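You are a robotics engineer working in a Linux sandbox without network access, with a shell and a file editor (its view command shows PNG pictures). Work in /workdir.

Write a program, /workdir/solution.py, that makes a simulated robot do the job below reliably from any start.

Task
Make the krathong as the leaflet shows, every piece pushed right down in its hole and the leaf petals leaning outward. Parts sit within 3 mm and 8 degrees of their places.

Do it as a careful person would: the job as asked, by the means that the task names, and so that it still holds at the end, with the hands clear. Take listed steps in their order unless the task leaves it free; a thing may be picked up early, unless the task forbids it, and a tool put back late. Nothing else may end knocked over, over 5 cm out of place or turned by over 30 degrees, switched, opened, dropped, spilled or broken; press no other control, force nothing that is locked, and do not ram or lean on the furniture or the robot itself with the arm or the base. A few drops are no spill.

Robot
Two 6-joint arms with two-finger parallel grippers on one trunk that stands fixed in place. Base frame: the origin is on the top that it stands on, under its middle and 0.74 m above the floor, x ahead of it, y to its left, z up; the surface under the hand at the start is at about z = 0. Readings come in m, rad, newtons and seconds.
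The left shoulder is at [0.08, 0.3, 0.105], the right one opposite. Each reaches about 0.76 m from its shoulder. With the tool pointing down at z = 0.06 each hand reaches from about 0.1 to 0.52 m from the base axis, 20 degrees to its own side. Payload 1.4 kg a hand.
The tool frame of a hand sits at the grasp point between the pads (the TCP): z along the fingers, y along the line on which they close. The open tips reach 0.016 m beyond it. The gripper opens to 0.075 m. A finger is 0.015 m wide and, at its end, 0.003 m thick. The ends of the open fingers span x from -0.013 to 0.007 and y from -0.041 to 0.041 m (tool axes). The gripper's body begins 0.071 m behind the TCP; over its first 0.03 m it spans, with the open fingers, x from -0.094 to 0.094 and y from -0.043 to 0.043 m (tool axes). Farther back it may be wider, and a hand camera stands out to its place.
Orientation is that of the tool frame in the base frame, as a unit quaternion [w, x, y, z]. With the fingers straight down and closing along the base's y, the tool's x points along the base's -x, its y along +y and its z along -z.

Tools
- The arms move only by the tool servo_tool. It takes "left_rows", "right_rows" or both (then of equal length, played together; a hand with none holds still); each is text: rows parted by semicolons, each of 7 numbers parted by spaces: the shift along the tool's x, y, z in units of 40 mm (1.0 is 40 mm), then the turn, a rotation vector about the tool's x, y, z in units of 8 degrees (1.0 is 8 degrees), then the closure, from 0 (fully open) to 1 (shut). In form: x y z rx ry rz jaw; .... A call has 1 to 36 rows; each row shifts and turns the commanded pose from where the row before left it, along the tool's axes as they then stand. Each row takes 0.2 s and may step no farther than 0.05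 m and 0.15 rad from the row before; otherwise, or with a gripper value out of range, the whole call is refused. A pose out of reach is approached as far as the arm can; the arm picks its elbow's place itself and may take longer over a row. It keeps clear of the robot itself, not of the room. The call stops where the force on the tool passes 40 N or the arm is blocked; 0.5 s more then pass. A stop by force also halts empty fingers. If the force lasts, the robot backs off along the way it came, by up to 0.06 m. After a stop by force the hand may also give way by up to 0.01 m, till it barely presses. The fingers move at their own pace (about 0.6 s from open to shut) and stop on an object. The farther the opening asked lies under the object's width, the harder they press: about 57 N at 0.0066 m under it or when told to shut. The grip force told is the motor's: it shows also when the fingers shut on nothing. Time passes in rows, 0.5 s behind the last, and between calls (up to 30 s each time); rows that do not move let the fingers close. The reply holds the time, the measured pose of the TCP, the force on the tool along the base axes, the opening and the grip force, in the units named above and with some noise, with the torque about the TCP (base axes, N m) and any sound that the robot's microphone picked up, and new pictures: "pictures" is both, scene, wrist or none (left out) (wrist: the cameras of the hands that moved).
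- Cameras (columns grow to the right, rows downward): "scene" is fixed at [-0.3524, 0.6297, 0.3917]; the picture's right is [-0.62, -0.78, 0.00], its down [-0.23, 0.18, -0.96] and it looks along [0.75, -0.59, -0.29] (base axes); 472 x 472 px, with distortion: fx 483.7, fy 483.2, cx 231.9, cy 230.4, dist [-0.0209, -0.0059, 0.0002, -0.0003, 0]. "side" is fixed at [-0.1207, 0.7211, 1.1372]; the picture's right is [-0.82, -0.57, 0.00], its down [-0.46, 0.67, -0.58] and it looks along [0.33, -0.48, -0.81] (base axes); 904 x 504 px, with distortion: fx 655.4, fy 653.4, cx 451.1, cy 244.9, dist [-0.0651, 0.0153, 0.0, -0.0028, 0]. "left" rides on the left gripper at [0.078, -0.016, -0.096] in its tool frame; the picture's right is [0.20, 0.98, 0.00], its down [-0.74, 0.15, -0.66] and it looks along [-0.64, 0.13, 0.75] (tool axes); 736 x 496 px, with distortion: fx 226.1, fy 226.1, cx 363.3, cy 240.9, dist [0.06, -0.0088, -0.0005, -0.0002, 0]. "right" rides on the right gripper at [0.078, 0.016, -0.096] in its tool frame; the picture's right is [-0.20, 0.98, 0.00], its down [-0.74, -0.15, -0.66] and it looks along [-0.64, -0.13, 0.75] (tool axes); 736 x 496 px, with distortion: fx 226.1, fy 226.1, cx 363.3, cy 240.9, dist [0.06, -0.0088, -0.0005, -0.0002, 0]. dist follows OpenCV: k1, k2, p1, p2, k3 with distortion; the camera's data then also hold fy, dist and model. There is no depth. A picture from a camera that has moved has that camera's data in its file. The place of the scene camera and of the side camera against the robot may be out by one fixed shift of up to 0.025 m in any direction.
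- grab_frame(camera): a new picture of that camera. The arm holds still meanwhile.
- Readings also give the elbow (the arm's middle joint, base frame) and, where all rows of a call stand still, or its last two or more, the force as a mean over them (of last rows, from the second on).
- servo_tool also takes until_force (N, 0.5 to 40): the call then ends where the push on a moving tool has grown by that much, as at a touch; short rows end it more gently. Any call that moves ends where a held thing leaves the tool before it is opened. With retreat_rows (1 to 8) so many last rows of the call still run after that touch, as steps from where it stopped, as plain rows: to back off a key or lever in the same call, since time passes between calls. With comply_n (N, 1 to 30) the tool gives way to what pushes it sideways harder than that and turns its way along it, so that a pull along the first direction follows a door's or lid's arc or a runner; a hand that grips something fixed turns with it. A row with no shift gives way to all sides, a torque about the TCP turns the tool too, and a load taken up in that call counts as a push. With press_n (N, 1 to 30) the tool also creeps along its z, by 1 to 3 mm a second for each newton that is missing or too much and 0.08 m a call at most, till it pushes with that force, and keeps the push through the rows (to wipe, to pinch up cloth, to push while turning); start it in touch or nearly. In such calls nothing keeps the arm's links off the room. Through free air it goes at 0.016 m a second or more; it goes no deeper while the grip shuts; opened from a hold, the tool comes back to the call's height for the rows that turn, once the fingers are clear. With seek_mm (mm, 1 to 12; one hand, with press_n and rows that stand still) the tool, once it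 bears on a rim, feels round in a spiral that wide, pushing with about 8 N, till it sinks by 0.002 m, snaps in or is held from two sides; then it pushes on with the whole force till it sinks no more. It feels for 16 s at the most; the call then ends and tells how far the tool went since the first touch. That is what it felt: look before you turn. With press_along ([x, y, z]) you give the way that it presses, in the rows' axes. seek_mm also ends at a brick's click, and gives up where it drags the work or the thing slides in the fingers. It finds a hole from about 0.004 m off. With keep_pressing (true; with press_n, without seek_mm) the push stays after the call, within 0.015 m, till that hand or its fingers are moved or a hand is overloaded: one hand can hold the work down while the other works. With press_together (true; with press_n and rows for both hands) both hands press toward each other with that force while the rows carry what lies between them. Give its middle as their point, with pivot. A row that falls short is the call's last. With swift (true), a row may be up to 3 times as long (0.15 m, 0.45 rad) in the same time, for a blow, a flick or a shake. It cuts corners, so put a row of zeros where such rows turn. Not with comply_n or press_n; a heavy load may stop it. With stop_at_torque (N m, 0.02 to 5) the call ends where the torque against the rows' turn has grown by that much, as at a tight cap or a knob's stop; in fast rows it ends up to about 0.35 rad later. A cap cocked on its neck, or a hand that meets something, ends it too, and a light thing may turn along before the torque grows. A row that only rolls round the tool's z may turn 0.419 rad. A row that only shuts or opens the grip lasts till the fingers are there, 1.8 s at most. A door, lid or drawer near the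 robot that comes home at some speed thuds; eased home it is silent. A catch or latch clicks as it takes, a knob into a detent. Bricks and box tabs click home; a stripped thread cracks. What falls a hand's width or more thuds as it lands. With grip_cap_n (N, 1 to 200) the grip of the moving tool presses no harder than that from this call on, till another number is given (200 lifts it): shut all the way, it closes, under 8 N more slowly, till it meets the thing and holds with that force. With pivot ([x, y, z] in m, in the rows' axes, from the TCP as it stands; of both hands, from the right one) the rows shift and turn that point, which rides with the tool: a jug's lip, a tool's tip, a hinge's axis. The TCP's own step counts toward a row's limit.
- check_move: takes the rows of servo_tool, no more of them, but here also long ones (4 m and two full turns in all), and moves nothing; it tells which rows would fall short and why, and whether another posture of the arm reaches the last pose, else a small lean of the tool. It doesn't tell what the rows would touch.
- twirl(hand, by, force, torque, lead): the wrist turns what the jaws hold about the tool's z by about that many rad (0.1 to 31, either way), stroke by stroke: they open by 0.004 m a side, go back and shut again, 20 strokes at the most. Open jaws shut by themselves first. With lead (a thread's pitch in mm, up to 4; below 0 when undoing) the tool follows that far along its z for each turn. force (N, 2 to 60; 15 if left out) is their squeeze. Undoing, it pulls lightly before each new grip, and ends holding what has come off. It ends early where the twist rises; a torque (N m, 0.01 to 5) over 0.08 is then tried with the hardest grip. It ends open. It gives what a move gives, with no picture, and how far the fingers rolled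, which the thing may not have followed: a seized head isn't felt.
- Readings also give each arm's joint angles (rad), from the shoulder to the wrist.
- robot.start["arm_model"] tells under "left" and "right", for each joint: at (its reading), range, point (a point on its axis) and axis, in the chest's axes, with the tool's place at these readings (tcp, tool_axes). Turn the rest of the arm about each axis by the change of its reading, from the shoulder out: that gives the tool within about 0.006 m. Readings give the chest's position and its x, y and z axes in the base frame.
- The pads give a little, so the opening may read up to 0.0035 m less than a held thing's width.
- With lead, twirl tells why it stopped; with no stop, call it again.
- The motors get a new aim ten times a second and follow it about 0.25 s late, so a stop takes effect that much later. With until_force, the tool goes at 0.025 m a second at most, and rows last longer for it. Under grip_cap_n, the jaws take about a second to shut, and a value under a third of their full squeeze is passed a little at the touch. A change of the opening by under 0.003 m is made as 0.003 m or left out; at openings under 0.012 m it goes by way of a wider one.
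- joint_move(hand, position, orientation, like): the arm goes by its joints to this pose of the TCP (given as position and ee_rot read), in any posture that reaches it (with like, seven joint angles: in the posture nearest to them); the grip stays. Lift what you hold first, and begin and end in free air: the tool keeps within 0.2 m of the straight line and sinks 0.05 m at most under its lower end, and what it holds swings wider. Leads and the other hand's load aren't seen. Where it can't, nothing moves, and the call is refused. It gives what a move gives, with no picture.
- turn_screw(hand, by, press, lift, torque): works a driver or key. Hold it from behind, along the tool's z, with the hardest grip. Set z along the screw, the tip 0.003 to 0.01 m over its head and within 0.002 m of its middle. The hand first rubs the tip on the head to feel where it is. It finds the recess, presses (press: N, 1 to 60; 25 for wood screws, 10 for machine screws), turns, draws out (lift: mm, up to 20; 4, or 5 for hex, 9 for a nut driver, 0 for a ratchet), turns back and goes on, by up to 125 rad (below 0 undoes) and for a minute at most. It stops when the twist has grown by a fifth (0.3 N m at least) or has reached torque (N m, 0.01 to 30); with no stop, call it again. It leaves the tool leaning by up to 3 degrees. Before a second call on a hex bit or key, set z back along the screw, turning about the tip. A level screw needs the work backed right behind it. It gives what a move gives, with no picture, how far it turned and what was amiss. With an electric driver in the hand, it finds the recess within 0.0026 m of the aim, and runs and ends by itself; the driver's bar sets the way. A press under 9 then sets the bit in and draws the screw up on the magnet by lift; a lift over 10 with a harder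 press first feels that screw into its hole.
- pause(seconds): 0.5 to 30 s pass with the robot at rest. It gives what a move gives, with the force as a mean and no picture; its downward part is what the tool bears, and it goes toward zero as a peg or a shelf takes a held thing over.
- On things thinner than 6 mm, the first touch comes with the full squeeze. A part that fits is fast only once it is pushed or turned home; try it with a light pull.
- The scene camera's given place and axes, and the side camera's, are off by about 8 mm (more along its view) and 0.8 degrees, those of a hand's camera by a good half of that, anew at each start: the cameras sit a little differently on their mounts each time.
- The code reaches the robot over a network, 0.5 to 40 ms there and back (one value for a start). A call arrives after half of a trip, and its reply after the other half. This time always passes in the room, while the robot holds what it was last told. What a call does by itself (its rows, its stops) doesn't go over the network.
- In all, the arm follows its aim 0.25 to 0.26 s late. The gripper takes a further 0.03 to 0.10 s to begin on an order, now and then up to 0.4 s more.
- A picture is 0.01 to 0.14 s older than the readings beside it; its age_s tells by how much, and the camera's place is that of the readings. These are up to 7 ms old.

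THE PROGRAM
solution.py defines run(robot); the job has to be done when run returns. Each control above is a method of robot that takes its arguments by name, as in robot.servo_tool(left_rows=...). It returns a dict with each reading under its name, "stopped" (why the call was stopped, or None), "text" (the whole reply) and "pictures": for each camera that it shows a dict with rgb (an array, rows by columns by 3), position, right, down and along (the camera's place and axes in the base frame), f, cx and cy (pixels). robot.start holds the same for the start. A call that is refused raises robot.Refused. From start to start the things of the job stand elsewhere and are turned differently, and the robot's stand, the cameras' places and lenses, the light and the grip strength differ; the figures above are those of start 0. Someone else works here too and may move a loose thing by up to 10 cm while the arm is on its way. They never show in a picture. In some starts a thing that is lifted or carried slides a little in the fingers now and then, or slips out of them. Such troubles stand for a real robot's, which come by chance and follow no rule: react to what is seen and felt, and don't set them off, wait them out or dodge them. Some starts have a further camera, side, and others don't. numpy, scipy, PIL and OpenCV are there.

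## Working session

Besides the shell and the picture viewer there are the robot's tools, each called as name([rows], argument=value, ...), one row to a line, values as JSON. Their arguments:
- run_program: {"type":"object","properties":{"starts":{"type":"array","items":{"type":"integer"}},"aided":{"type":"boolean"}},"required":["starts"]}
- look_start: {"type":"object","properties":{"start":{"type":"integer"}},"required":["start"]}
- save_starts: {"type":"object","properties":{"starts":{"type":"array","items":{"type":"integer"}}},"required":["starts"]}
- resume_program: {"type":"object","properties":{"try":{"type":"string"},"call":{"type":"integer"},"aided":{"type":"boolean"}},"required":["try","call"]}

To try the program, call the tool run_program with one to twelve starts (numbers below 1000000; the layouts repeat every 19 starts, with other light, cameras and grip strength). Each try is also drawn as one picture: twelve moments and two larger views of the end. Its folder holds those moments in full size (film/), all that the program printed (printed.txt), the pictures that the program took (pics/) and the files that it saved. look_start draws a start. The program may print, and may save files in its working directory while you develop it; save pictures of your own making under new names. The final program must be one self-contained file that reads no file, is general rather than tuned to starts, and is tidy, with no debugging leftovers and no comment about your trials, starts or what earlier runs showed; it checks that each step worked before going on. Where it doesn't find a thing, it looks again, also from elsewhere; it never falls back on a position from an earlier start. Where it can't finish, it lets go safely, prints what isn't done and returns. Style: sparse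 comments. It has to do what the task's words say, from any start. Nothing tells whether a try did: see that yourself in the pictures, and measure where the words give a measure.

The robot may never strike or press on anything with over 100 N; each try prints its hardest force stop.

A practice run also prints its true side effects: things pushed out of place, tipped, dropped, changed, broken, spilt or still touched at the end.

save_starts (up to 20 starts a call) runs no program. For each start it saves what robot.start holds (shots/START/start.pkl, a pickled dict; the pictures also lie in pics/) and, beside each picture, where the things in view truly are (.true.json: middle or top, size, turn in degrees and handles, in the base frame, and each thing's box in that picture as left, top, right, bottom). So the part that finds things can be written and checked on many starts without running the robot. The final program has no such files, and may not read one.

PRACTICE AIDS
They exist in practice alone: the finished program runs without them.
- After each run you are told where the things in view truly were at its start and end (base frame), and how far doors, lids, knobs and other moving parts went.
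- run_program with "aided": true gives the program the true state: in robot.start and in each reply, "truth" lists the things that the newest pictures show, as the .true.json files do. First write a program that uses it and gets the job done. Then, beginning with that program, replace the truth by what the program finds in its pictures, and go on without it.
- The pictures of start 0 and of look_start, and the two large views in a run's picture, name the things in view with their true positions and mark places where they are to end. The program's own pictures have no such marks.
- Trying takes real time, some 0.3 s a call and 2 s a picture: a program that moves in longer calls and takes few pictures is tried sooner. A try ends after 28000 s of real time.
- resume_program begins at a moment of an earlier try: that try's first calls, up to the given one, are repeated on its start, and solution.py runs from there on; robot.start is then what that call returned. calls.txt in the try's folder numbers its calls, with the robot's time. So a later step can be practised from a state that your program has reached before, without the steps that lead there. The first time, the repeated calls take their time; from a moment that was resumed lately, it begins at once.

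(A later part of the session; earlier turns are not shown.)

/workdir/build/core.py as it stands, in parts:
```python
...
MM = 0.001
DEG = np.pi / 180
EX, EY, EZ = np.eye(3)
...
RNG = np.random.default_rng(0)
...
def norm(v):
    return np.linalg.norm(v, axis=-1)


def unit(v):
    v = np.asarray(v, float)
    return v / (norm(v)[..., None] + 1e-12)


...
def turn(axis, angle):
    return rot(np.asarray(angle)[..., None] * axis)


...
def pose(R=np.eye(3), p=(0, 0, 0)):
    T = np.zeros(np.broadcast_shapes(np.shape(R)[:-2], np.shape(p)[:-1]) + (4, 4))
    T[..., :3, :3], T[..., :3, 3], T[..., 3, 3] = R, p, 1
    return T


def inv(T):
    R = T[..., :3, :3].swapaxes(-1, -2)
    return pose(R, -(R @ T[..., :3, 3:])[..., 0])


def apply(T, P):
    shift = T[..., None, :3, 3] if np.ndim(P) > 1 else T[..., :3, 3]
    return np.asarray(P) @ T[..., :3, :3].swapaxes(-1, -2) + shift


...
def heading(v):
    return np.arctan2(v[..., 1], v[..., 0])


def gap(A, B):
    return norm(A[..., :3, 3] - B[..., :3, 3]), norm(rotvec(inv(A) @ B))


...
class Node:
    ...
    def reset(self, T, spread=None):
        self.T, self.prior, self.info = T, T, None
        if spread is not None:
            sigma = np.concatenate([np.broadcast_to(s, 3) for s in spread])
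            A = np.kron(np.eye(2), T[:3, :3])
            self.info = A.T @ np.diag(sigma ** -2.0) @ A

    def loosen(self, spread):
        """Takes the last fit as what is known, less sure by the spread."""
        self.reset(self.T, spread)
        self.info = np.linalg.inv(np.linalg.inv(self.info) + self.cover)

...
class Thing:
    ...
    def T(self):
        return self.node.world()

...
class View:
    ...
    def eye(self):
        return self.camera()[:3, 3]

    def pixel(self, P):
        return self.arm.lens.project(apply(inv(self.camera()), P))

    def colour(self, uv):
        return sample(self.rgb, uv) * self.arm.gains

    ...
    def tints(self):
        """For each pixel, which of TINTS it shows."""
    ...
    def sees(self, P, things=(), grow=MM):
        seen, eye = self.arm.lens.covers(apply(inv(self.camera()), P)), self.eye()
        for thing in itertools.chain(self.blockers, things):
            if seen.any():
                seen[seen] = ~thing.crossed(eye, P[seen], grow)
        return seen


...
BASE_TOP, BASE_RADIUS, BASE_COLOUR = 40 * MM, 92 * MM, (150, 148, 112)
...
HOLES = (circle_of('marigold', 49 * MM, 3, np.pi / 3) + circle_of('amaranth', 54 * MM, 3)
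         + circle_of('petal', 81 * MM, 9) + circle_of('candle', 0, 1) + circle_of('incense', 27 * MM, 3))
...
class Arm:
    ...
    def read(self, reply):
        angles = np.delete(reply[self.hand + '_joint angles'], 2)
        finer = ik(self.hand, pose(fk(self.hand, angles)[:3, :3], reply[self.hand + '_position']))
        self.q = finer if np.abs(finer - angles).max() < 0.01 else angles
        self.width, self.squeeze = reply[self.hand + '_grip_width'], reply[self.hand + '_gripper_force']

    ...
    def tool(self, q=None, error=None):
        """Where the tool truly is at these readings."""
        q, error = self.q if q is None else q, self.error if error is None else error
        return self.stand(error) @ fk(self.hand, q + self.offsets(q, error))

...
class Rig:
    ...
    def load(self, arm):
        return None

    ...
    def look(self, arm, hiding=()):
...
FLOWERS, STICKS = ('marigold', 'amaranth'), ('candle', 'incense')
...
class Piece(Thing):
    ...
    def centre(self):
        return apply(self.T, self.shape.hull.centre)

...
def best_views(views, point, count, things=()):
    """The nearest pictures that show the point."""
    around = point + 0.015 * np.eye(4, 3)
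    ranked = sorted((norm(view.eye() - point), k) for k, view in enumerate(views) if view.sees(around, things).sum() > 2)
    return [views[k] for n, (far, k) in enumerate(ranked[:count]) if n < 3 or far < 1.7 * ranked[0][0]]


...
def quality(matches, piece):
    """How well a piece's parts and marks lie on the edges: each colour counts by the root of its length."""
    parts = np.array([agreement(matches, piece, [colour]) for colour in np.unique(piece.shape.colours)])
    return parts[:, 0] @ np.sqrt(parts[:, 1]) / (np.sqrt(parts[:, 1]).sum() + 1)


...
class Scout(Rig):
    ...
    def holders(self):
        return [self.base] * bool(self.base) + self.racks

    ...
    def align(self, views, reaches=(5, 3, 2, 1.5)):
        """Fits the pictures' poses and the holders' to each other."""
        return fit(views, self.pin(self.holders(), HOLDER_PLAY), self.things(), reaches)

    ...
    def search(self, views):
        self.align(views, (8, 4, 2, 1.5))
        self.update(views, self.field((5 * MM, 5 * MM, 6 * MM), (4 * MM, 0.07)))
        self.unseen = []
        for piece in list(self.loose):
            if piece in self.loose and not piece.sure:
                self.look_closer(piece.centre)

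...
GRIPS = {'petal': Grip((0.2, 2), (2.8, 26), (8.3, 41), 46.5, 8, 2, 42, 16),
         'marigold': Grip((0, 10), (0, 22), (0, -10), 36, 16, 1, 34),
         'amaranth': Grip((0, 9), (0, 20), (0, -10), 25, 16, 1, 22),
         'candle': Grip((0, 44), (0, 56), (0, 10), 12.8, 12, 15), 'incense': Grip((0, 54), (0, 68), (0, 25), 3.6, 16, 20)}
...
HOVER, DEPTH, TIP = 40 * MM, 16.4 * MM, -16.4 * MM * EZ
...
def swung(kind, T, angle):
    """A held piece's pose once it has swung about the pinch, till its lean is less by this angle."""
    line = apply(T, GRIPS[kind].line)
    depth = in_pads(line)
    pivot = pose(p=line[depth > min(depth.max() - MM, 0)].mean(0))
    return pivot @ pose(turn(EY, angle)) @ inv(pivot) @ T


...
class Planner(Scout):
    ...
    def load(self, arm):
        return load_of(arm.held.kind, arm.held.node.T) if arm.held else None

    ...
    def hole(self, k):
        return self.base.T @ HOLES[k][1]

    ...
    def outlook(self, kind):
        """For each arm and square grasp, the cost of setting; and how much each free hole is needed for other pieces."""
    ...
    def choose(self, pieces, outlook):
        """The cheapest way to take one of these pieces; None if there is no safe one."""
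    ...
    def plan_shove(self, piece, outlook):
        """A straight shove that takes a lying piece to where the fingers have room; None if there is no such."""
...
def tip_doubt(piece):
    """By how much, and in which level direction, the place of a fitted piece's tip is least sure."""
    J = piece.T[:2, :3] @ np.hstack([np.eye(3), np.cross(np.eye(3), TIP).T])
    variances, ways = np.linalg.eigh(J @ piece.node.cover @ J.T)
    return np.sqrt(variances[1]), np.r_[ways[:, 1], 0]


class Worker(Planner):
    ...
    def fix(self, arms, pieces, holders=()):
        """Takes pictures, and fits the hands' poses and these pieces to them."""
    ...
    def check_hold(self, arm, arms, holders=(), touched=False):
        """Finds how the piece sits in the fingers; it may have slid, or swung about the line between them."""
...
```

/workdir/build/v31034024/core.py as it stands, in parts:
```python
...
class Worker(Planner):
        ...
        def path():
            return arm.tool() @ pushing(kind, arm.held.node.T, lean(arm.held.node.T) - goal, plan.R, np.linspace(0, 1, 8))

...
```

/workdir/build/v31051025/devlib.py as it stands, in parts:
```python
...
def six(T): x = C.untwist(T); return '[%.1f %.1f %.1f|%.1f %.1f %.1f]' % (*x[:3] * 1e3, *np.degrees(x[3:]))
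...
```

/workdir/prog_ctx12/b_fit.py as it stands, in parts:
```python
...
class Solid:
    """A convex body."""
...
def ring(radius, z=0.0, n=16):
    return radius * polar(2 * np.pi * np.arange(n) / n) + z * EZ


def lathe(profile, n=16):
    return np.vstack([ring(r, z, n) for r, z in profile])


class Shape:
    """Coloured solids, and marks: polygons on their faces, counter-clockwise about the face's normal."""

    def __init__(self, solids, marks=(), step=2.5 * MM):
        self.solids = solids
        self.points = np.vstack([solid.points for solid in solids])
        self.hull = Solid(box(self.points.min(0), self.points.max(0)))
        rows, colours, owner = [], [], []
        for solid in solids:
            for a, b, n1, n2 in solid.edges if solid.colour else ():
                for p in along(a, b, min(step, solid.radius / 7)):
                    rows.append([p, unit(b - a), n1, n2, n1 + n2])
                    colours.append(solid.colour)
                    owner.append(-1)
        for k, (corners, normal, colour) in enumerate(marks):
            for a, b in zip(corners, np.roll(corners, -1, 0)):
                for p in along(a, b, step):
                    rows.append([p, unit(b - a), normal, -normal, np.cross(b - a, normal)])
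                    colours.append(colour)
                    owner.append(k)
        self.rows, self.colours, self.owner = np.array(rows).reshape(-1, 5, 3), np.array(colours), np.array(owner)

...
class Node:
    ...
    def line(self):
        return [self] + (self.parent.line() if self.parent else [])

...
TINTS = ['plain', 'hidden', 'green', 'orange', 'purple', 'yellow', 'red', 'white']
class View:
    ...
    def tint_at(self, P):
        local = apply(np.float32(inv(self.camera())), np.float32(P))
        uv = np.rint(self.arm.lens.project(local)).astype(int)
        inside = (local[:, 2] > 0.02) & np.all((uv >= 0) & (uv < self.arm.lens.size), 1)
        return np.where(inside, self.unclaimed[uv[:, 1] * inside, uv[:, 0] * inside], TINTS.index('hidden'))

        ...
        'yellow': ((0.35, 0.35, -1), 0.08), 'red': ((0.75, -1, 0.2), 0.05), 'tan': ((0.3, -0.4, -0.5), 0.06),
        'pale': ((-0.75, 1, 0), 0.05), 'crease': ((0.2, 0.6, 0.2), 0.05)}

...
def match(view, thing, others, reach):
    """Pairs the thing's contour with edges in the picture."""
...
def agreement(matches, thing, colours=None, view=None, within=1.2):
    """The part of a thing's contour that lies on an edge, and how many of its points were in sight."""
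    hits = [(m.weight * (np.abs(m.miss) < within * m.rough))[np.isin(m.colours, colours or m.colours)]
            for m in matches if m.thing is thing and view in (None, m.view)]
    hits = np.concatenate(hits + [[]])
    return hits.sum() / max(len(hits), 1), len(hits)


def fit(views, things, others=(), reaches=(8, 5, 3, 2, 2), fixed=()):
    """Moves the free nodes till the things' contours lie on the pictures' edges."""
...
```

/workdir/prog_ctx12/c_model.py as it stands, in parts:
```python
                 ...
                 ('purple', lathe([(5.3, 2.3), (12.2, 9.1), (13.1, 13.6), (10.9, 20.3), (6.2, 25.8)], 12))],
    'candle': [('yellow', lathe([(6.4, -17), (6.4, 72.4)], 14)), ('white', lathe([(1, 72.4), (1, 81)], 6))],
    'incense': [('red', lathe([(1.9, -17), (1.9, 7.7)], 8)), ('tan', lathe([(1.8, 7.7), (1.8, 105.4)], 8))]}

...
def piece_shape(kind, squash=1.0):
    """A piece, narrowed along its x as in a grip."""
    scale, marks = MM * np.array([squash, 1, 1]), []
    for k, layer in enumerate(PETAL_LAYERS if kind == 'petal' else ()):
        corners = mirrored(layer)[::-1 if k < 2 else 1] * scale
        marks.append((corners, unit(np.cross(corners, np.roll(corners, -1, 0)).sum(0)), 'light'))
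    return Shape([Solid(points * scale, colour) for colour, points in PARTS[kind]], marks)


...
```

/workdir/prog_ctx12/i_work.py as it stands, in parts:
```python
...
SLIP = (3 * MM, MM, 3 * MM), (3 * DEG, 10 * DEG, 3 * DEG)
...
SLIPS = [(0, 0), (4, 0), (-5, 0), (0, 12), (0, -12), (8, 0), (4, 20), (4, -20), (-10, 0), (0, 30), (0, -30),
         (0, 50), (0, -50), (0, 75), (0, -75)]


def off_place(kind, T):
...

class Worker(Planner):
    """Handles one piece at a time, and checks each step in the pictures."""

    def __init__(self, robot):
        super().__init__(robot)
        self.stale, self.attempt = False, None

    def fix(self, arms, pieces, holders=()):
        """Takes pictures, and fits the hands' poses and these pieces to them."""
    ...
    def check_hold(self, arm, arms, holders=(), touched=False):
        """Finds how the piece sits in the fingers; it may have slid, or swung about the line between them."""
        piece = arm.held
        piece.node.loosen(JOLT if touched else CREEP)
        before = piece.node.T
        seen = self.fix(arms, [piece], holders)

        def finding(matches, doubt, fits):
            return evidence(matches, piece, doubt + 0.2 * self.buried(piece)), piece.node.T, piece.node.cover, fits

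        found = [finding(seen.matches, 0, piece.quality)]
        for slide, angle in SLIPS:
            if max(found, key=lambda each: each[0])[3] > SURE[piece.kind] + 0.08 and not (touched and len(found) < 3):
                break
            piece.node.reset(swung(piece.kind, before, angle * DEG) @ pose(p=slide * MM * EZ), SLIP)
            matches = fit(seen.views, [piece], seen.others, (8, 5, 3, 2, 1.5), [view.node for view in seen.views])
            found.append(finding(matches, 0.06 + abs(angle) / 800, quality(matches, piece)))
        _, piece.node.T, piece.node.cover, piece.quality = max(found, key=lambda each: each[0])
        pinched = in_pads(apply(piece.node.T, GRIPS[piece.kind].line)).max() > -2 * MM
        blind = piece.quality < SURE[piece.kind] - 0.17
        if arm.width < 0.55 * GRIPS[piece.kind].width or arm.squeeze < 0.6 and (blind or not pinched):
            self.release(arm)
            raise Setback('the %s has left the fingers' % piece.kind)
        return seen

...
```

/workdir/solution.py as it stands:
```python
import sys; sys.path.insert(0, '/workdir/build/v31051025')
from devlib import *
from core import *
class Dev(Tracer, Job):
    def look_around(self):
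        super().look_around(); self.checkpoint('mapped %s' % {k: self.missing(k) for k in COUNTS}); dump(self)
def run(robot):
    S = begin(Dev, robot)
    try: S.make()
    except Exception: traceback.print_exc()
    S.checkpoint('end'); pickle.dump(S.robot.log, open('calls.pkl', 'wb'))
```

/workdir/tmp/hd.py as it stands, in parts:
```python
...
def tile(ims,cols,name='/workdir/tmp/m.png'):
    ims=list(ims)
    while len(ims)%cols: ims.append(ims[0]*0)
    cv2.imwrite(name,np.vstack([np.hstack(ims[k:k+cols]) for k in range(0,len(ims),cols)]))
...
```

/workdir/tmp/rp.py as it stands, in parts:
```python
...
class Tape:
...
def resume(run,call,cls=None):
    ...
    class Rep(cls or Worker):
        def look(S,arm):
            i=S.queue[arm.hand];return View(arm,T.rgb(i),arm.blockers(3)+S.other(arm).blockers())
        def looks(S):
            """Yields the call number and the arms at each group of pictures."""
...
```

```bash
cd /workdir/tmp; cat > z11.py <<'E'
from hd import *
import core,warnings;warnings.simplefilter('ignore')
core.RNG.random(int(sys.argv[1]))
S=load(18,Planner,False);p=min(S.loose,key=lambda p:norm(p.centre[:2]-(.14,.31)));S.loose=[];O=S.outlook('petal');S.loose=[p]
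for i in range(4):
    b=S.plan_shove(p,O)
    if not b: print('none');break
    p.node.reset(b.end);c=S.choose([p],O)
    print(i,b.arm.hand,'cost %.1f'%b.cost,'w',b.width,'z',b.path[0][:3,2].round(2),'len %.0f'%(1e3*gap(b.path[0],b.path[-1])[0]),p.centre.round(3),'head %d'%np.degrees(heading(p.T[:,2])),c and (c.arm.hand,round(c.risk,1)),flush=True)
    if c and c.risk<4.5: break
E
export OMP_NUM_THREADS=1; python z11.py 1 > a.txt & python z11.py 2 > b.txt; wait; cat a.txt b.txt
```

```text
0 right cost 18.0 w 0.026000000000000002 z [-0.06  0.69 -0.72] len 55 [0.14 0.36 0.  ] head -89 None
1 left cost 11.4 w 0.026000000000000002 z [-0.32  0.03 -0.95] len 72 [0.13 0.42 0.  ] head -81 ('left', np.float64(1.4))
0 right cost 18.1 w 0.026000000000000002 z [-0.04  0.69 -0.73] len 37 [0.14 0.34 0.  ] head -85 None
1 left cost 14.4 w 0.028 z [-0.39  0.04 -0.92] len 152 [0.14 0.2  0.  ] head -87 ('left', np.float64(1.1))
```

```bash
cd /workdir; for s in 1 3 5 9 14 16; do grep -E "pick (inc|can)|set (inc|can)|SEATED 1[5-8]" runs/036_start$s/log.txt | awk '{printf "%s:%s%s ", $1,$3,substr($4,1,3)}'; echo; done; awk '$1>=1040 && $1<=1130' runs/036_start14/log.txt | cut -c1-170 | head -60
```

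```text
1516:pickcan 1532:setcan 1554:SEATED15 1558:pickinc 1572:setinc 1599:SEATED17 1603:pickinc 1616:setinc 1683:SEATED16 1687:pickinc 1702:setinc 1724:SEATED18 
1086:pickcan 1101:setcan 1121:SEATED15 1125:pickinc 1141:setinc 1170:SEATED18 1174:pickinc 1189:setinc 1209:SEATED17 1213:pickinc 1231:setinc 1280:SEATED16 
1577:pickcan 1595:setcan 1617:SEATED15 1623:pickinc 1637:setinc 1663:SEATED16 1667:pickinc 1684:setinc 1745:SEATED17 1754:pickinc 1769:setinc 1829:SEATED18 
1354:pickcan 1367:setcan 1400:SEATED15 1404:pickinc 1420:setinc 1445:SEATED18 1451:pickinc 1471:setinc 1538:setinc 1600:SEATED17 1604:pickinc 1618:setinc 1669:SEATED16 
909:pickcan 926:setcan 966:SEATED15 970:pickinc 985:setinc 1005:SEATED18 1009:pickinc 1041:setinc 1071:SEATED16 1112:pickinc 1126:setinc 1149:SEATED17 1153:pickinc 
1212:pickcan 1227:setcan 1250:SEATED15 1254:pickinc 1270:setinc 1298:setinc 1333:SEATED18 1337:pickinc 1352:setinc 1378:SEATED17 1382:pickinc 1395:setinc 1426:SEATED16 
1040   fix inc q0.54 moved [-2.0 24.1 5.7|14.8 1.9 -0.6] dr 0.4 0.4 w4.4 f5.6 l9 
1040   lean now 9 hold 1.8
1041 == set incense in 16 by right lean 9 (2713 s)
1044   fix inc q0.75 moved [-0.1 -0.0 0.2|0.2 -0.0 -0.4] dr 0.5 hole 30.7|0.3 tip [-0.2 -2.3 14.3] s0.26 w4.4 f5.6 l8 sh0.96/11,0.94/474
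1047   fix inc q0.61 moved [0.4 2.0 0.9|-0.5 -0.1 -0.3] dr 0.5 0.4 hole 31.9|0.3 tip [-1.1 -4.  15.2] s0.22 w4.4 f5.5 l9 sh0.79/19,0.87/823
1053   fix inc q0.57 moved [0.2 3.4 9.9|2.3 -0.1 -0.3] dr 0.2 0.9 hole 32.3|2.9 tip [-1.3 -5.1 15.6] s0.16 w4.4 f5.6 l7 sh0.81/16,0.87/781
1059   fix inc q0.51 moved [-1.4 1.2 0.4|2.1 0.6 -0.6] dr 0.6 1.1 hole 23.0|2.8 tip [0.5 0.3 6.6] s0.15 w4.4 f5.8 l5 sh0.86/22,0.87/742
1063   fix inc q0.40 moved [-0.1 0.2 -0.2|-0.1 0.1 -0.7] dr 0.7 0.6 hole 20.5|0.5 tip [ 0.2 -0.2  4.1] s0.16 w4.4 f5.4 l5 sh1.00/14,0.85/737
1067   fix inc q0.51 moved [-0.4 0.0 -0.2|2.0 0.1 -0.6] dr 0.4 0.4 hole 13.9|2.5 tip [ 0.   0.5 -2.5] s0.18 w4.4 f5.9 l3 sh0.90/10,0.84/735
1070   fix inc q0.53 moved [-1.6 3.9 -1.3|2.6 1.2 0.1] dr 0.4 0.8 hole 0.8|3.0 tip [  0.1  -0.2 -16.9] s0.21 w4.4 f6.2 l0 sh0.88/16,0.83/711
1071 ++ SEATED 16 incense
1074   suspect 16 q0.34 n194 [2.2 -1.3 1.4|-0.6 -1.6 1.3]
1075 == inspect [16] (2963 s)
1086   suspect 16 q0.24 n365 [-0.4 -0.7 -3.8|-0.6 -0.5 -2.0]
1095   suspect 16 q0.18 n340 [-0.5 -0.2 -0.8|-0.0 -0.3 -0.5]
1103   closer [0.34 0.06 0.08] (0.06,) [('inc', '0.41', 89)]
1111   closer [0.34 0.06 0.08] (0.13,) [('inc', '0.44', 89)]
1112 == pick incense [ 0.43 -0.18  0.07] tilt 2 by right  lean -33 risk 0.1 cost 0.7 (3086 s)
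1114   fix inc q0.70 moved [0.5 -0.8 0.1|-1.2 -0.3 -2.6] dr 1.0 sh0.97/111
1117   fix inc q0.64 moved [-0.1 0.4 0.4|-1.0 -0.0 -3.7] dr 0.1 sh0.91/111
1122   closed incense True s4.3/13.0 p4.3/12.3
1125   fix inc q0.70 moved [-0.6 0.4 0.4|-1.8 2.0 -0.3] dr 0.0 w4.1 f12.5 l-32 
1126 == set incense in 17 by right lean -32 (3111 s)
1129   fix inc q0.59 moved [0.0 -0.5 -0.5|0.7 0.4 0.3] dr 1.7 hole 26.0|1.2 tip [ 0.6 -0.8  9.6] s1.14 w4.1 f11.9 l-32 sh0.64/13,0.96/368
```

```bash
cd /workdir/tmp; cat > z12.py <<'E'
from rp import *
import core,warnings;warnings.simplefilter('ignore')
rows=[]
for run,call,end in (('036_start1',1616,1640),('036_start5',1684,1705),('036_start14',1041,1071),('036_start16',1270,1290)):
    S=resume(run,call);arm=[a for a in S.arms if a.held][0];p=arm.held
    for n,arms in S.looks():
        if n>end or not arm in arms: break
        p.node.loosen(((.5*MM,.3*MM,.01*MM),(DEG,2*DEG,DEG)))
        seen=S.fix(arms,[p],[S.base])
        for v in seen.views:
            z=np.arange(-30,125,.5)*MM;P=apply(p.T,np.outer(z,EZ));side=unit(np.cross(p.T[:3,2],p.T[:3,3]-v.eye()))
            W=P+np.arange(-5,5.1,.5)[:,None,None]*MM*side;im=(255*(v.colour(v.pixel(W)).clip(0,255)/255)**.7).astype(np.uint8)[...,::-1].copy()
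            im[:2][:,~v.sees(P,[t for t in seen.others if t is not p])]=(0,0,0)
            for zz in (-17,7.7,105.4): im[-4:,int((zz+30)*2)]=(255,255,0)
            rows.append(im)
    rows.append(rows[-1]*0)
while len(rows)%3: rows.append(rows[-1]*0)
k=len(rows)//3;cv2.imwrite('m.png',cv2.resize(np.hstack([np.vstack(rows[i*k:i*k+k]) for i in range(3)]),None,fx=1.3,fy=1.3))
E
python z12.py
```

```text
Traceback (most recent call last):
  File "/workdir/tmp/z12.py", line 5, in <module>
    S=resume(run,call);arm=[a for a in S.arms if a.held][0];p=arm.held
  File "/workdir/tmp/rp.py", line 12, in resume
    T=Tape(run)
  File "/workdir/tmp/rp.py", line 6, in __init__
    s.dir=glob.glob('/workdir/runs/%s*'%run)[0];s.log=pickle.load(open(s.dir+'/calls.pkl','rb'))
                                                                  ~~~~^^^^^^^^^^^^^^^^^^^^^^^^^
FileNotFoundError: [Errno 2] No such file or directory: '/workdir/runs/036_start10/calls.pkl'
```

```bash
cd /workdir/tmp; sed -i "s|s.dir=glob.glob('/workdir/runs/%s\*'%run)\[0\]|s.dir=min(glob.glob('/workdir/runs/%s*'%run),key=len)|; s|def look(S,arm):|def look(S,arm,*a):|" rp.py; python z12.py 2>&1 | tail -3
```

```text
(no output)
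```

View /workdir/tmp/m.png

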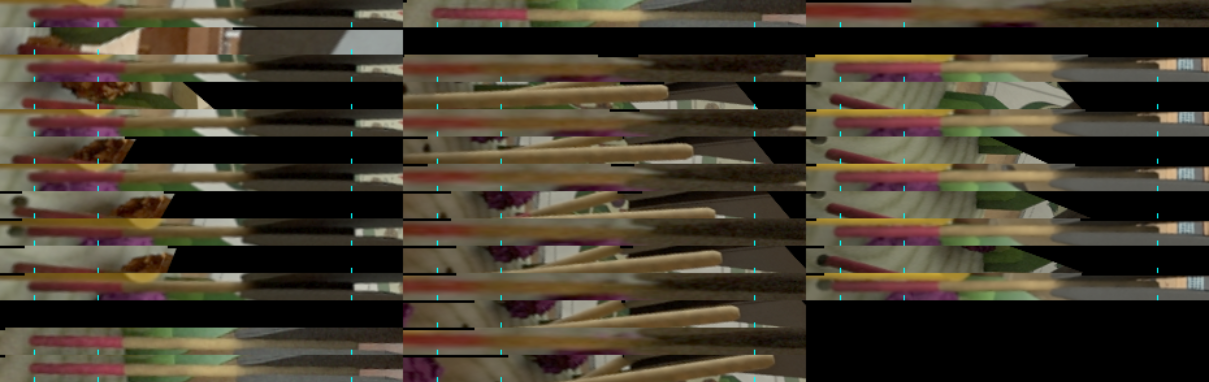

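```bash
cd /workdir/tmp; cat > z13.py <<'E'
from hd import *
import core,warnings;warnings.simplefilter('ignore')
rows=[]
for run in ('036_start1','036_start5','036_start16'):
    S=load('/workdir/runs/%s/map.pkl'%run);S.align(S.views)
    for p in [p for p in S.loose if p.kind in STICKS][:3]:
        for v in best_views(S.views,p.centre,3,S.holders()):
            z=np.arange(-10,125,.5)*MM;P=apply(p.T,np.outer(z,EZ));side=unit(np.cross(p.T[:3,2],p.T[:3,3]-v.eye()))
            W=P+np.arange(-5,5.1,.5)[:,None,None]*MM*side;im=(255*(v.colour(v.pixel(W)).clip(0,255)/255)**.7).astype(np.uint8)[...,::-1].copy()
            for zz in (0,7.7,18,72.4,105.4): im[-4:,int((zz+10)*2)]=(255,255,0)
            rows.append(im)
        print(p.kind,(p.T[2,3]*1e3).round(1),round(p.quality,2),end=' | ')
k=len(rows)//3;cv2.imwrite('m.png',cv2.resize(np.hstack([np.vstack(rows[i*k:i*k+k]) for i in range(3)]),None,fx=1.5,fy=1.5))
E
python z13.py
```

```text
candle 28.9 0.79 | incense 27.9 0.78 | incense 28.6 0.84 | candle 29.6 0.84 | incense 29.1 0.76 | incense 29.3 0.76 | candle 28.2 0.81 | incense 27.3 0.62 | incense 27.2 0.76 | 
```

View /workdir/tmp/m.png

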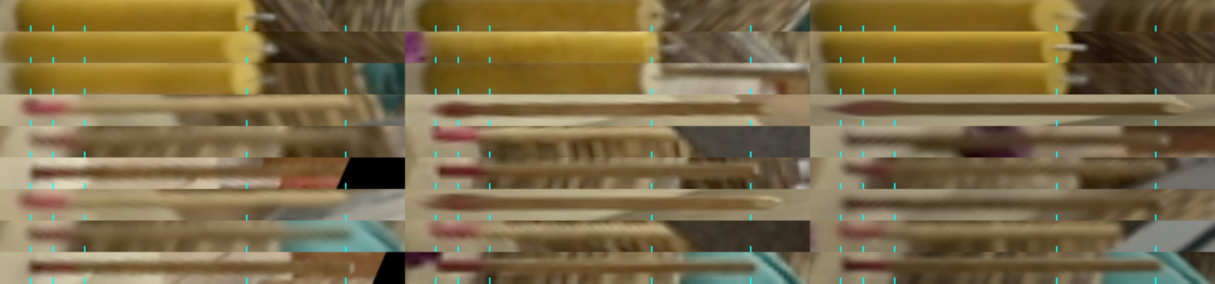

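```bash
cd /workdir/tmp; grep -E "== inspect 1[0-9]" ../runs/036_start{1,3,5,9,16}/log.txt | cut -c9-60; cat > z14.py <<'E'
from rp import *
import core,warnings;warnings.simplefilter('ignore')
def strip(v,p,lo,hi,ticks):
    z=np.arange(lo,hi,.25)*MM;P=apply(p.T,np.outer(z,EZ));side=unit(np.cross(p.T[:3,2],p.T[:3,3]-v.eye()))
    W=P+np.arange(-4,4.1,.25)[:,None,None]*MM*side;im=(255*(v.colour(v.pixel(W)).clip(0,255)/255)**.7).astype(np.uint8)[...,::-1].copy()
    for zz in range(lo,hi,5): im[-6 if zz%10==0 else -3:,int((zz-lo)*4)]=(255,255,0) if zz not in ticks else (0,0,255)
    return im
if __name__=='__main__':
  rows=[]
  for run in ('036_start3','036_start5','036_start16'):
    call=[int(l.split()[0]) for l in open('/workdir/runs/%s/log.txt'%run) if re.search('== inspect 1[0-9]',l)][0]
    S=resume(run,call);V=[]
    for n,arms in S.looks():
        V+=[S.look(a) for a in arms]
        if len(V)>=6: break
    S.align(V)
    for k in (15,16,17):
        p=S.seated[k];print(k,six(inv(HOLES[k][1])@p.node.T));W=sorted(V,key=lambda v:abs(unit(p.centre-v.eye())[2]))[:2]
        T=p.node.T.copy();T[2,3]=0;p.node.T=T
        rows+=[strip(v,p,-10,125,(0,100)) for v in W]
  k=len(rows)//2;cv2.imwrite('m.png',np.hstack([np.vstack(rows[i*k:i*k+k]) for i in range(2)]))
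E
python z14.py
```

```text
036_start1/log.txt:1730 == inspect 18 (4838 s)
036_start3/log.txt:1284 == inspect 18 (3378 s)
036_start5/log.txt:1838 == inspect 19 (3765 s)
036_start9/log.txt:1673 == inspect 18 (4503 s)
036_start16/log.txt:1430 == inspect 18 (3694 s)
15 [0.4 0.1 -0.2|0.2 -0.2 2.0]
16 [-0.5 0.2 -0.3|1.4 0.2 0.6]
17 [0.2 0.1 -0.1|0.6 -2.0 1.9]
15 [-0.1 0.2 -0.0|-0.1 0.4 0.7]
16 [0.2 0.7 -0.2|-1.8 -0.6 -0.7]
17 [-0.2 0.1 -0.2|2.0 -0.5 -1.3]
15 [-0.3 -0.1 0.0|-0.1 0.2 0.9]
16 [-0.6 -0.1 -0.3|-2.8 2.2 0.5]
17 [0.1 0.2 0.3|-3.3 -0.3 0.8]
```

View /workdir/tmp/m.png

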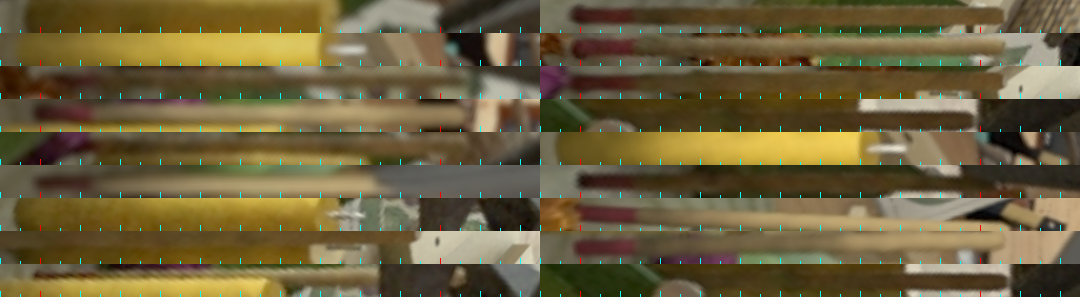

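```bash
cd /workdir/tmp; cat > z15.py <<'E'
from z14 import *
rows=[]
for run,call in (('036_start1',1532),('036_start3',1101),('036_start5',1595),('036_start1',1572),('036_start3',1141),('036_start3',1189),('036_start5',1637),('036_start16',1352)):
    S=resume(run,call);arm=[a for a in S.arms if a.held][0];p=arm.held;c=0
    for n,arms in S.looks():
        p.node.loosen(((MM,.3*MM,MM),(2*DEG,4*DEG,2*DEG)))
        seen=S.fix(arms,[p],[S.base]);c+=len(arms)==2
        if c==1: rows+=[strip(v,p,-30,115,(0,100)) for v in seen.views];print(p.kind,round(p.quality,2),[round(float(unit(p.centre-v.eye())[2]),2) for v in seen.views]);break
k=len(rows)//2;cv2.imwrite('m.png',np.hstack([np.vstack(rows[i*k:i*k+k]) for i in range(2)]))
E
python z15.py
```

```text
candle 0.71 [-0.47, -0.5]
candle 0.71 [-0.36, -0.59]
candle 0.66 [-0.24, -0.48]
incense 0.45 [-0.17, -0.65]
incense 0.46 [-0.18, -0.49]
incense 0.67 [-0.51, -0.51]
incense 0.55 [-0.58, -0.57]
incense 0.55 [-0.13, -0.46]
```

View /workdir/tmp/m.png

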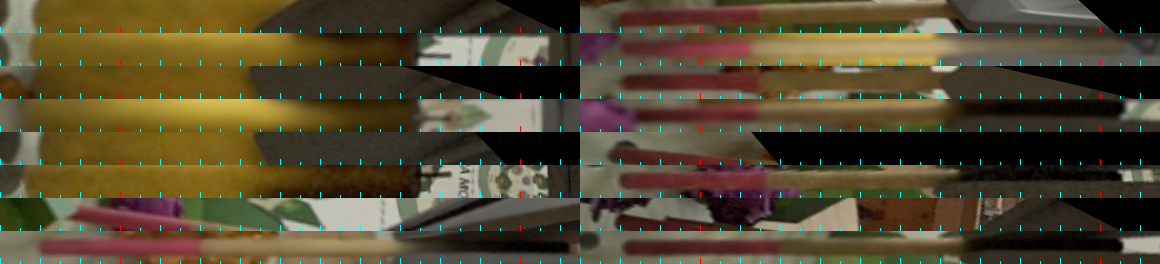

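```bash
cd /workdir && python - <<'E'
p='prog/c_model.py';s=open(p).read()
s=s.replace("""    'candle': [('yellow', lathe([(6.4, -17), (6.4, 72.4)], 14)),""","""    'candle': [('yellow', lathe([(6.4, -18), (6.4, 72.4)], 14)),""")
s=s.replace("""[('red', lathe([(1.9, -17), (1.9, 7.7)], 8)), ('tan', lathe([(1.8, 7.7), (1.8, 105.4)], 8))]}""","""[('red', lathe([(1.9, -18.4), (1.9, 13.5)], 8)), ('tan', lathe([(1.85, 13.5), (1.85, 105.2)], 8))]}""")
s=s.replace("""    return Shape([Solid(points * scale, colour)""","""    band = ring(1.9 * MM, 13.5 * MM, 24)
    for ends in zip(np.roll(band, -1, 0), band) if kind == 'incense' else ():
        marks.append((np.array(ends), unit(sum(ends) * [1, 1, 0]), 'band'))
    return Shape([Solid(points * scale, colour)""")
open(p,'w').write(s)
p='prog/b_fit.py';s=open(p).read()
s=s.replace("""marks: polygons on their faces, counter-clockwise about the face's normal.""","""marks: lines or polygons on their faces, counter-clockwise about the face's normal.""")
s=s.replace("""            for a, b in zip(corners, np.roll(corners, -1, 0)):
""","""            for a, b in zip(corners, np.roll(corners, -1, 0) if len(corners) > 2 else corners[1:]):
""")
s=s.replace("""'pale': ((-0.75, 1, 0), 0.05), ""","""'pale': ((-0.75, 1, 0), 0.05), 'band': ((0.6, -1, 0.5), 0.06), """)
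open(p,'w').write(s)
E
grep -n "crease" prog/*.py; ./mk.sh dev/full.py; cd tmp; cat > z16.py <<'E'
from z14 import *
ims=[]
for a in sys.argv[1:]:
    run,call,end=a.split(':');S=resume('036_start'+run,int(call));arm=[a for a in S.arms if a.held][0];p=arm.held;p.node.cover=np.diag(np.repeat([1.5e-3,.04],3)**2)
    k=int(re.search(r'in (\d+)',[l for l in open(S.tape.dir+'/log.txt') if l.startswith(call+' == set')][0])[1]);print(run,k)
    for n,arms in S.looks():
        if n>int(end) or arm not in arms or arm.squeeze<.6: break
        T0=p.node.T;low=apply(inv(S.hole(k))@arm.tool()@T0,TIP)[2]<.018
        seen=S.check_hold(arm,arms,[S.base],low);m=[x for x in (match(v,p,seen.others,1.5) for v in seen.views) if x]
        print(' ',n,'q%.2f'%p.quality,['%.2f/%d'%agreement(m,p,view=v) for v in seen.views],'band %.1f/%d'%agreement(m,p,['band']),six(inv(T0)@p.node.T),'tip',(1e3*apply(inv(S.hole(k))@p.T,TIP)).round(1),'s%.2f'%(1e3*tip_doubt(p)[0]))
E
export OMP_NUM_THREADS=1; python z16.py 1:1616:1660 14:1041:1071 > a.txt 2>&1 & python z16.py 5:1684:1720 16:1270:1298 > b.txt 2>&1; wait; cat a.txt b.txt | tr -d "'"
```

```text
prog/b_fit.py:261:# and the least step across its edge as a part of the brightness. A crease may step either way.
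prog/b_fit.py:265:        'pale': ((-0.75, 1, 0), 0.05), 'band': ((0.6, -1, 0.5), 0.06), 'crease': ((0.2, 0.6, 0.2), 0.05)}
prog/b_fit.py:281:    fall = np.where((colours == 'crease')[:, None], np.abs(fall), fall)
v31051503
1 16
  1619 q0.54 [0.58/110] band 0.0/9 [0.4 0.3 0.7|-2.3 -0.1 -0.3] tip [ 0.6  3.4 22.2] s0.55
  1622 q0.38 [0.15/82, 0.57/108] band 0.0/18 [0.0 0.3 0.3|-0.5 0.0 -0.1] tip [ 0.7  3.1 21.9] s0.15
  1625 q0.50 [0.38/73, 0.65/110] band 0.7/16 [-0.1 -2.8 -5.2|-2.9 0.2 -0.3] tip [ 2.3  6.9 16.8] s0.17
  1628 q0.52 [0.48/49, 0.60/93] band 0.2/18 [-0.3 -2.1 1.6|5.6 -0.4 -0.1] tip [ 2.7  7.1 18.5] s0.14
  1634 q0.70 [0.61/59, 0.80/64] band 1.0/14 [-0.0 -0.1 0.5|4.6 -0.4 -0.4] tip [1.6 4.5 4.6] s0.18
  1638 q0.68 [0.68/62, 0.68/67] band 0.9/15 [0.1 -0.2 0.0|0.6 -0.0 -0.1] tip [-0.3 -0.5  3.5] s0.17
  1645 q0.70 [0.65/57, 0.74/57] band 0.9/14 [-0.1 -0.2 0.2|0.2 0.0 -0.0] tip [ 0.1  0.5 -1.3] s0.20
  1648 q0.74 [0.66/60, 0.73/64] band 0.9/13 [0.2 -0.1 -0.1|-0.5 -0.1 -0.2] tip [0.1 0.6 4.8] s0.13
  1653 q0.71 [0.65/64, 0.72/75] band 1.0/17 [-0.2 1.5 0.0|2.1 0.6 -0.2] tip [-1.7 -4.1  4.7] s0.17
  1660 q0.71 [0.68/63, 0.76/59] band 1.0/13 [-0.3 3.7 0.3|2.5 -0.3 -0.2] tip [-2.  -4.9  4.5] s0.18
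14 16
  1044 q0.74 [0.74/107] band 1.0/3 [0.5 2.7 -0.8|0.9 -0.2 -0.3] tip [-1.6 -5.  13.2] s0.39
  1047 q0.63 [0.40/61, 0.81/110] band 0.5/6 [-0.0 -0.1 -1.2|-0.8 0.1 -0.3] tip [-1.3 -4.6 11.7] s0.16
  1053 q0.55 [0.41/83, 0.77/115] band 0.3/7 [0.2 3.3 2.2|1.8 -0.1 -0.4] tip [-1.5 -5.6  4.7] s0.15
  1059 q0.48 [0.36/102, 0.69/99] band 0.4/13 [-1.0 0.4 1.0|1.1 0.2 -0.2] tip [ 0.   1.4 -3.2] s0.20
  1063 q0.48 [0.29/111, 0.66/98] band 0.6/9 [-1.1 -8.6 5.1|-8.8 0.2 -1.1] tip [ 3.9 11.9 -0.3] s0.20
  1067 q0.47 [0.44/88, 0.68/73] band 0.1/14 [-0.2 10.7 -1.5|12.0 0.6 0.2] tip [ -0.1  -0.  -10.3] s0.19
  1070 q0.40 [0.52/83, 0.54/81] band 0.0/14 [-0.3 3.0 -0.3|1.4 -0.5 0.0] tip [ -1.3   1.1 -23.4] s0.23
5 17
  1687 q0.56 [0.61/119] band 0.0/7 [0.0 1.3 -1.4|-11.0 0.8 -0.8] tip [ 7.6  2.1 11.8] s0.69
  1689 q0.56 [0.61/121] band 0.0/7 [0.0 0.8 0.7|-1.1 0.1 -0.3] tip [ 7.3  1.6 12.4] s0.59
  1691 q0.58 [0.63/122] band 0.0/7 [0.1 0.3 0.8|-0.1 -0.0 -0.2] tip [ 6.9  1.2 13.1] s0.46
16 17
  1273 q0.44 [0.44/89] band 0.0/7 [0.2 0.1 -0.3|-5.1 0.1 -0.1] tip [ 2.1  4.3 11.6] s0.44
  1276 q0.30 [0.21/92, 0.44/88] band 0.0/16 [-0.1 -1.0 -1.6|-0.0 0.2 -0.2] tip [ 2.4  5.5 10. ] s0.15
  1279 q0.28 [0.18/76, 0.44/89] band 0.0/17 [-0.0 -0.5 -0.3|0.9 -0.3 0.1] tip [2.2 5.5 9.6] s0.15
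  1282 q0.29 [0.22/86, 0.44/91] band 0.0/17 [0.0 0.2 -0.1|-0.9 0.1 -0.0] tip [2.3 5.8 9.7] s0.15
  1287 q0.26 [0.12/82, 0.41/86] band 0.0/16 [-0.0 -0.0 -0.3|-0.3 -0.0 -0.3] tip [-0.2  1.1  5.9] s0.16
  1294 q0.29 [0.20/63, 0.47/85] band 0.2/15 [-0.1 -23.8 9.3|-23.5 -0.7 -0.8] tip [ 7.6 28.8 10.1] s0.26
  1297 q0.33 [0.21/88, 0.53/99] band 0.0/9 [-0.5 -12.0 0.1|-11.9 0.5 -0.6] tip [15.7 49.7 17.6] s0.26
```

```bash
cd /workdir && python - <<'E'
p='prog/b_fit.py';s=open(p).read()
s=s.replace(" A crease may step either way.","").replace(", 'crease': ((0.2, 0.6, 0.2), 0.05)}","}").replace("    fall = np.where((colours == 'crease')[:, None], np.abs(fall), fall)\n","")
open(p,'w').write(s)
p='prog/i_work.py';s=open(p).read()
s=s.replace('''class Worker(Planner):''','''def red_end_poses(views, piece, T):
    """Poses in the fingers, round T, at which the pictures show an incense stick's red end, and nothing red beyond it."""
    angle, slide, skew = map(np.ravel, np.meshgrid(DEG * np.arange(-40, 40, 1.2), MM * np.arange(-12, 13, 1.5), DEG * np.arange(-2, 3)))
    pinch = pose(p=GRIPS['incense'].line.mean(0))
    poses = swung('incense', T, angle) @ pinch @ pose(turn(EY, skew), np.outer(slide, EZ)) @ inv(pinch)
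    z = MM * np.arange(-24.5, 21, 2)
    P = apply(piece.node.parent.T @ poses, np.outer(z, EZ))
    seen = np.array([view.tint_at(P.reshape(-1, 3)) for view in views]).reshape(len(views), len(poses), -1)
    red = np.select([seen == TINTS.index('red'), seen != TINTS.index('hidden')], [1, -0.5]) * (P[..., 2] > BASE_TOP)
    score = red.sum(0) @ np.where((z > -18.4 * MM) & (z < 13.5 * MM), 1, -1)
    score -= np.abs(angle) / (6 * DEG) + np.abs(slide) / (4 * MM) + np.abs(skew) / (2 * DEG)
    best = score.argmax()
    return poses[[best, np.where(norm(P[:, 4] - P[best, 4]) > 5 * MM, score, -np.inf).argmax()]]


class Worker(Planner):''')
a,b=s.index("        for slide, angle in SLIPS:"),s.index("        _, piece.node.T, piece.node.cover")
s=s[:a]+'''        if piece.kind == 'incense':
            slips, spread = red_end_poses(seen.views, piece, before), ((MM, 0.5 * MM, MM), 1.5 * DEG)
        else:
            slips, spread = [swung(piece.kind, before, angle * DEG) @ pose(p=slide * MM * EZ) for slide, angle in SLIPS], SLIP
        for T in slips:
            if max(found, key=lambda each: each[0])[3] > GOOD[piece.kind] and not (touched and len(found) < 3):
                break
            piece.node.reset(T, spread)
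            matches = fit(seen.views, [piece], seen.others, (8, 5, 3, 2, 1.5)[2 * (piece.kind == 'incense'):],
                          [view.node for view in seen.views])
            found.append(finding(matches, 0.06 + gap(before, T)[1] / (800 * DEG), quality(matches, piece)))
'''+s[b:]
s=s.replace('''(0, 75), (0, -75)]
''','''(0, 75), (0, -75)]
GOOD = {'petal': 0.7, 'marigold': 0.63, 'amaranth': 0.63, 'candle': 0.63, 'incense': 0.75}
''')
open(p,'w').write(s)
E
./mk.sh dev/full.py; cd tmp; export OMP_NUM_THREADS=1; python z16.py 1:1616:1660 14:1041:1071 > a.txt 2>&1 & python z16.py 5:1684:1720 16:1270:1298 > b.txt 2>&1; wait; cat a.txt b.txt | tr -d "'"
```

```text
v31051622
1 16
  1619 q0.54 [0.58/110] band 0.0/9 [0.4 0.3 0.7|-2.3 -0.1 -0.3] tip [ 0.6  3.4 22.2] s0.55
  1622 q0.38 [0.15/82, 0.57/108] band 0.0/18 [0.0 0.3 0.3|-0.5 0.0 -0.1] tip [ 0.7  3.1 21.9] s0.15
  1625 q0.39 [0.22/70, 0.62/103] band 0.0/17 [-0.0 0.0 0.0|-0.2 0.0 -0.1] tip [ 1.1  3.1 21.8] s0.15
  1628 q0.41 [0.23/48, 0.56/99] band 0.3/16 [-0.0 -0.1 -0.0|0.1 -0.0 -0.3] tip [ 1.3  3.1 21.6] s0.15
  1634 q0.48 [0.30/58, 0.72/79] band 0.3/13 [-0.2 -3.2 -5.7|-2.1 0.1 -0.1] tip [1.8 5.7 1.6] s0.24
  1638 q0.46 [0.34/60, 0.65/81] band 0.1/14 [-0.1 -0.1 0.1|-0.5 0.1 -0.0] tip [0.1 0.7 0.5] s0.26
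  1645 q0.46 [0.37/59, 0.62/77] band 0.2/13 [-0.2 -0.2 -0.9|-1.5 0.3 -0.1] tip [ 0.7  2.2 -5.4] s0.26
  1648 q0.49 [0.34/60, 0.67/80] band 0.4/12 [0.1 0.2 -0.8|0.3 -0.2 -0.1] tip [0.6 1.8 0.1] s0.24
  1653 q0.42 [0.18/63, 0.62/82] band 0.3/15 [-0.2 0.4 0.1|0.2 0.2 -0.0] tip [-0.9 -1.1 -0.3] s0.43
  1660 q0.41 [0.21/60, 0.70/76] band 0.0/13 [-0.3 0.9 0.0|2.1 -0.0 -0.2] tip [-0.5  1.2 -1.6] s0.29
14 16
  1044 q0.74 [0.74/107] band 1.0/3 [0.5 2.7 -0.8|0.9 -0.2 -0.3] tip [-1.6 -5.  13.2] s0.39
  1047 q0.63 [0.40/61, 0.81/110] band 0.5/6 [-0.0 -0.1 -1.2|-0.8 0.1 -0.3] tip [-1.3 -4.6 11.7] s0.16
  1053 q0.41 [0.15/108, 0.80/101] band 0.0/10 [-0.1 -0.5 -0.9|-0.2 -0.1 -0.3] tip [-0.1 -1.5  1.4] s0.23
  1059 q0.47 [0.28/97, 0.65/90] band 0.5/12 [-0.9 1.7 -0.7|1.1 0.1 -0.1] tip [ 0.9  4.5 -8.2] s0.25
  1063 q0.40 [0.20/88, 0.78/82] band 0.0/13 [-0.6 3.1 -3.5|3.0 0.5 -0.1] tip [  0.4   0.8 -13.9] s0.22
  1067 q0.45 [0.43/80, 0.71/69] band 0.0/14 [-0.2 1.7 0.2|1.9 0.1 -0.1] tip [ -0.6   0.1 -20.2] s0.22
  1070 q0.57 [0.64/61, 0.58/66] band 0.0/0 [-0.2 3.3 -0.4|1.2 -0.5 0.1] tip [ -1.9   1.3 -33.8] s0.30
5 17
  1687 q0.47 [0.51/98] band 0.0/9 [-0.2 0.2 0.9|-1.8 -0.4 -0.4] tip [ 6.7  0.9 13.7] s0.53
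  1689 q0.48 [0.50/109] band 0.0/9 [0.1 1.1 0.6|-2.4 0.4 -0.3] tip [ 6.4  0.5 14.3] s0.46
  1691 q0.52 [0.55/110] band 0.0/9 [0.1 0.4 0.5|-0.6 0.0 -0.3] tip [ 6.2  0.3 14.7] s0.49
16 17
  1273 q0.44 [0.44/89] band 0.0/7 [0.2 0.1 -0.3|-5.1 0.1 -0.1] tip [ 2.1  4.3 11.6] s0.44
  1276 q0.30 [0.21/92, 0.44/88] band 0.0/16 [-0.1 -1.0 -1.6|-0.0 0.2 -0.2] tip [ 2.4  5.5 10. ] s0.15
  1279 q0.28 [0.18/76, 0.44/89] band 0.0/17 [-0.0 -0.5 -0.3|0.9 -0.3 0.1] tip [2.2 5.5 9.6] s0.15
  1282 q0.29 [0.22/86, 0.44/91] band 0.0/17 [0.0 0.2 -0.1|-0.9 0.1 -0.0] tip [2.3 5.8 9.7] s0.15
  1287 q0.26 [0.12/82, 0.41/86] band 0.0/16 [-0.0 -0.0 -0.3|-0.3 -0.0 -0.3] tip [-0.2  1.1  5.9] s0.16
  1294 q0.22 [0.09/77, 0.39/72] band 0.0/14 [0.0 0.2 0.0|0.2 -0.1 -0.0] tip [ 0.2 -0.1 -2.3] s0.20
  1297 q0.27 [0.19/80, 0.39/71] band 0.0/15 [1.4 4.6 4.1|4.7 -1.0 -0.3] tip [ 1.3  3.1 -0.8] s0.20
```

```bash
cd /workdir/tmp; cat > z17.py <<'E'
from z14 import *
ims=[];PAL=np.uint8([[90,90,90],[0,0,0],[0,160,0],[0,140,255],[200,0,160],[0,255,255],[0,0,255],[255,255,255]])
for run,call,at in (('1',1616,1622),('16',1270,1276),('14',1041,1053)):
    S=resume('036_start'+run,int(call));arm=[a for a in S.arms if a.held][0];p=arm.held
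    for n,arms in S.looks():
        if n==at: break
    T=p.node.T;p.node.reset(T,(1e-6,1e-6));seen=S.fix(arms,[p],[S.base])
    for v in seen.views:
        c=v.pixel(apply(p.T,[0,0,.01]));x,y=np.int32(c)-60;x=max(x,0);y=max(y,0)
        A=cv2.resize((255*((v.rgb*v.arm.gains)/255).clip(0,1)**.7).astype(np.uint8)[y:y+120,x:x+120,::-1],(300,300),interpolation=cv2.INTER_CUBIC);B=cv2.resize(PAL[v.tints[y:y+120,x:x+120]],(300,300),interpolation=0)
        for TT,col in zip([T,*red_end_poses(seen.views,p,T)],((255,255,0),(0,255,0),(255,0,255))):
            for u in v.pixel(apply(p.node.parent.T@TT,np.outer([-.0184,.0135,.04],EZ))): cv2.circle(A,tuple(np.int32((u-[x,y]+.5)*2.5).tolist()),2,col,-1)
        ims+=[A,B]
tile(ims,4)
E
python z17.py
```

```text
(no output)
```

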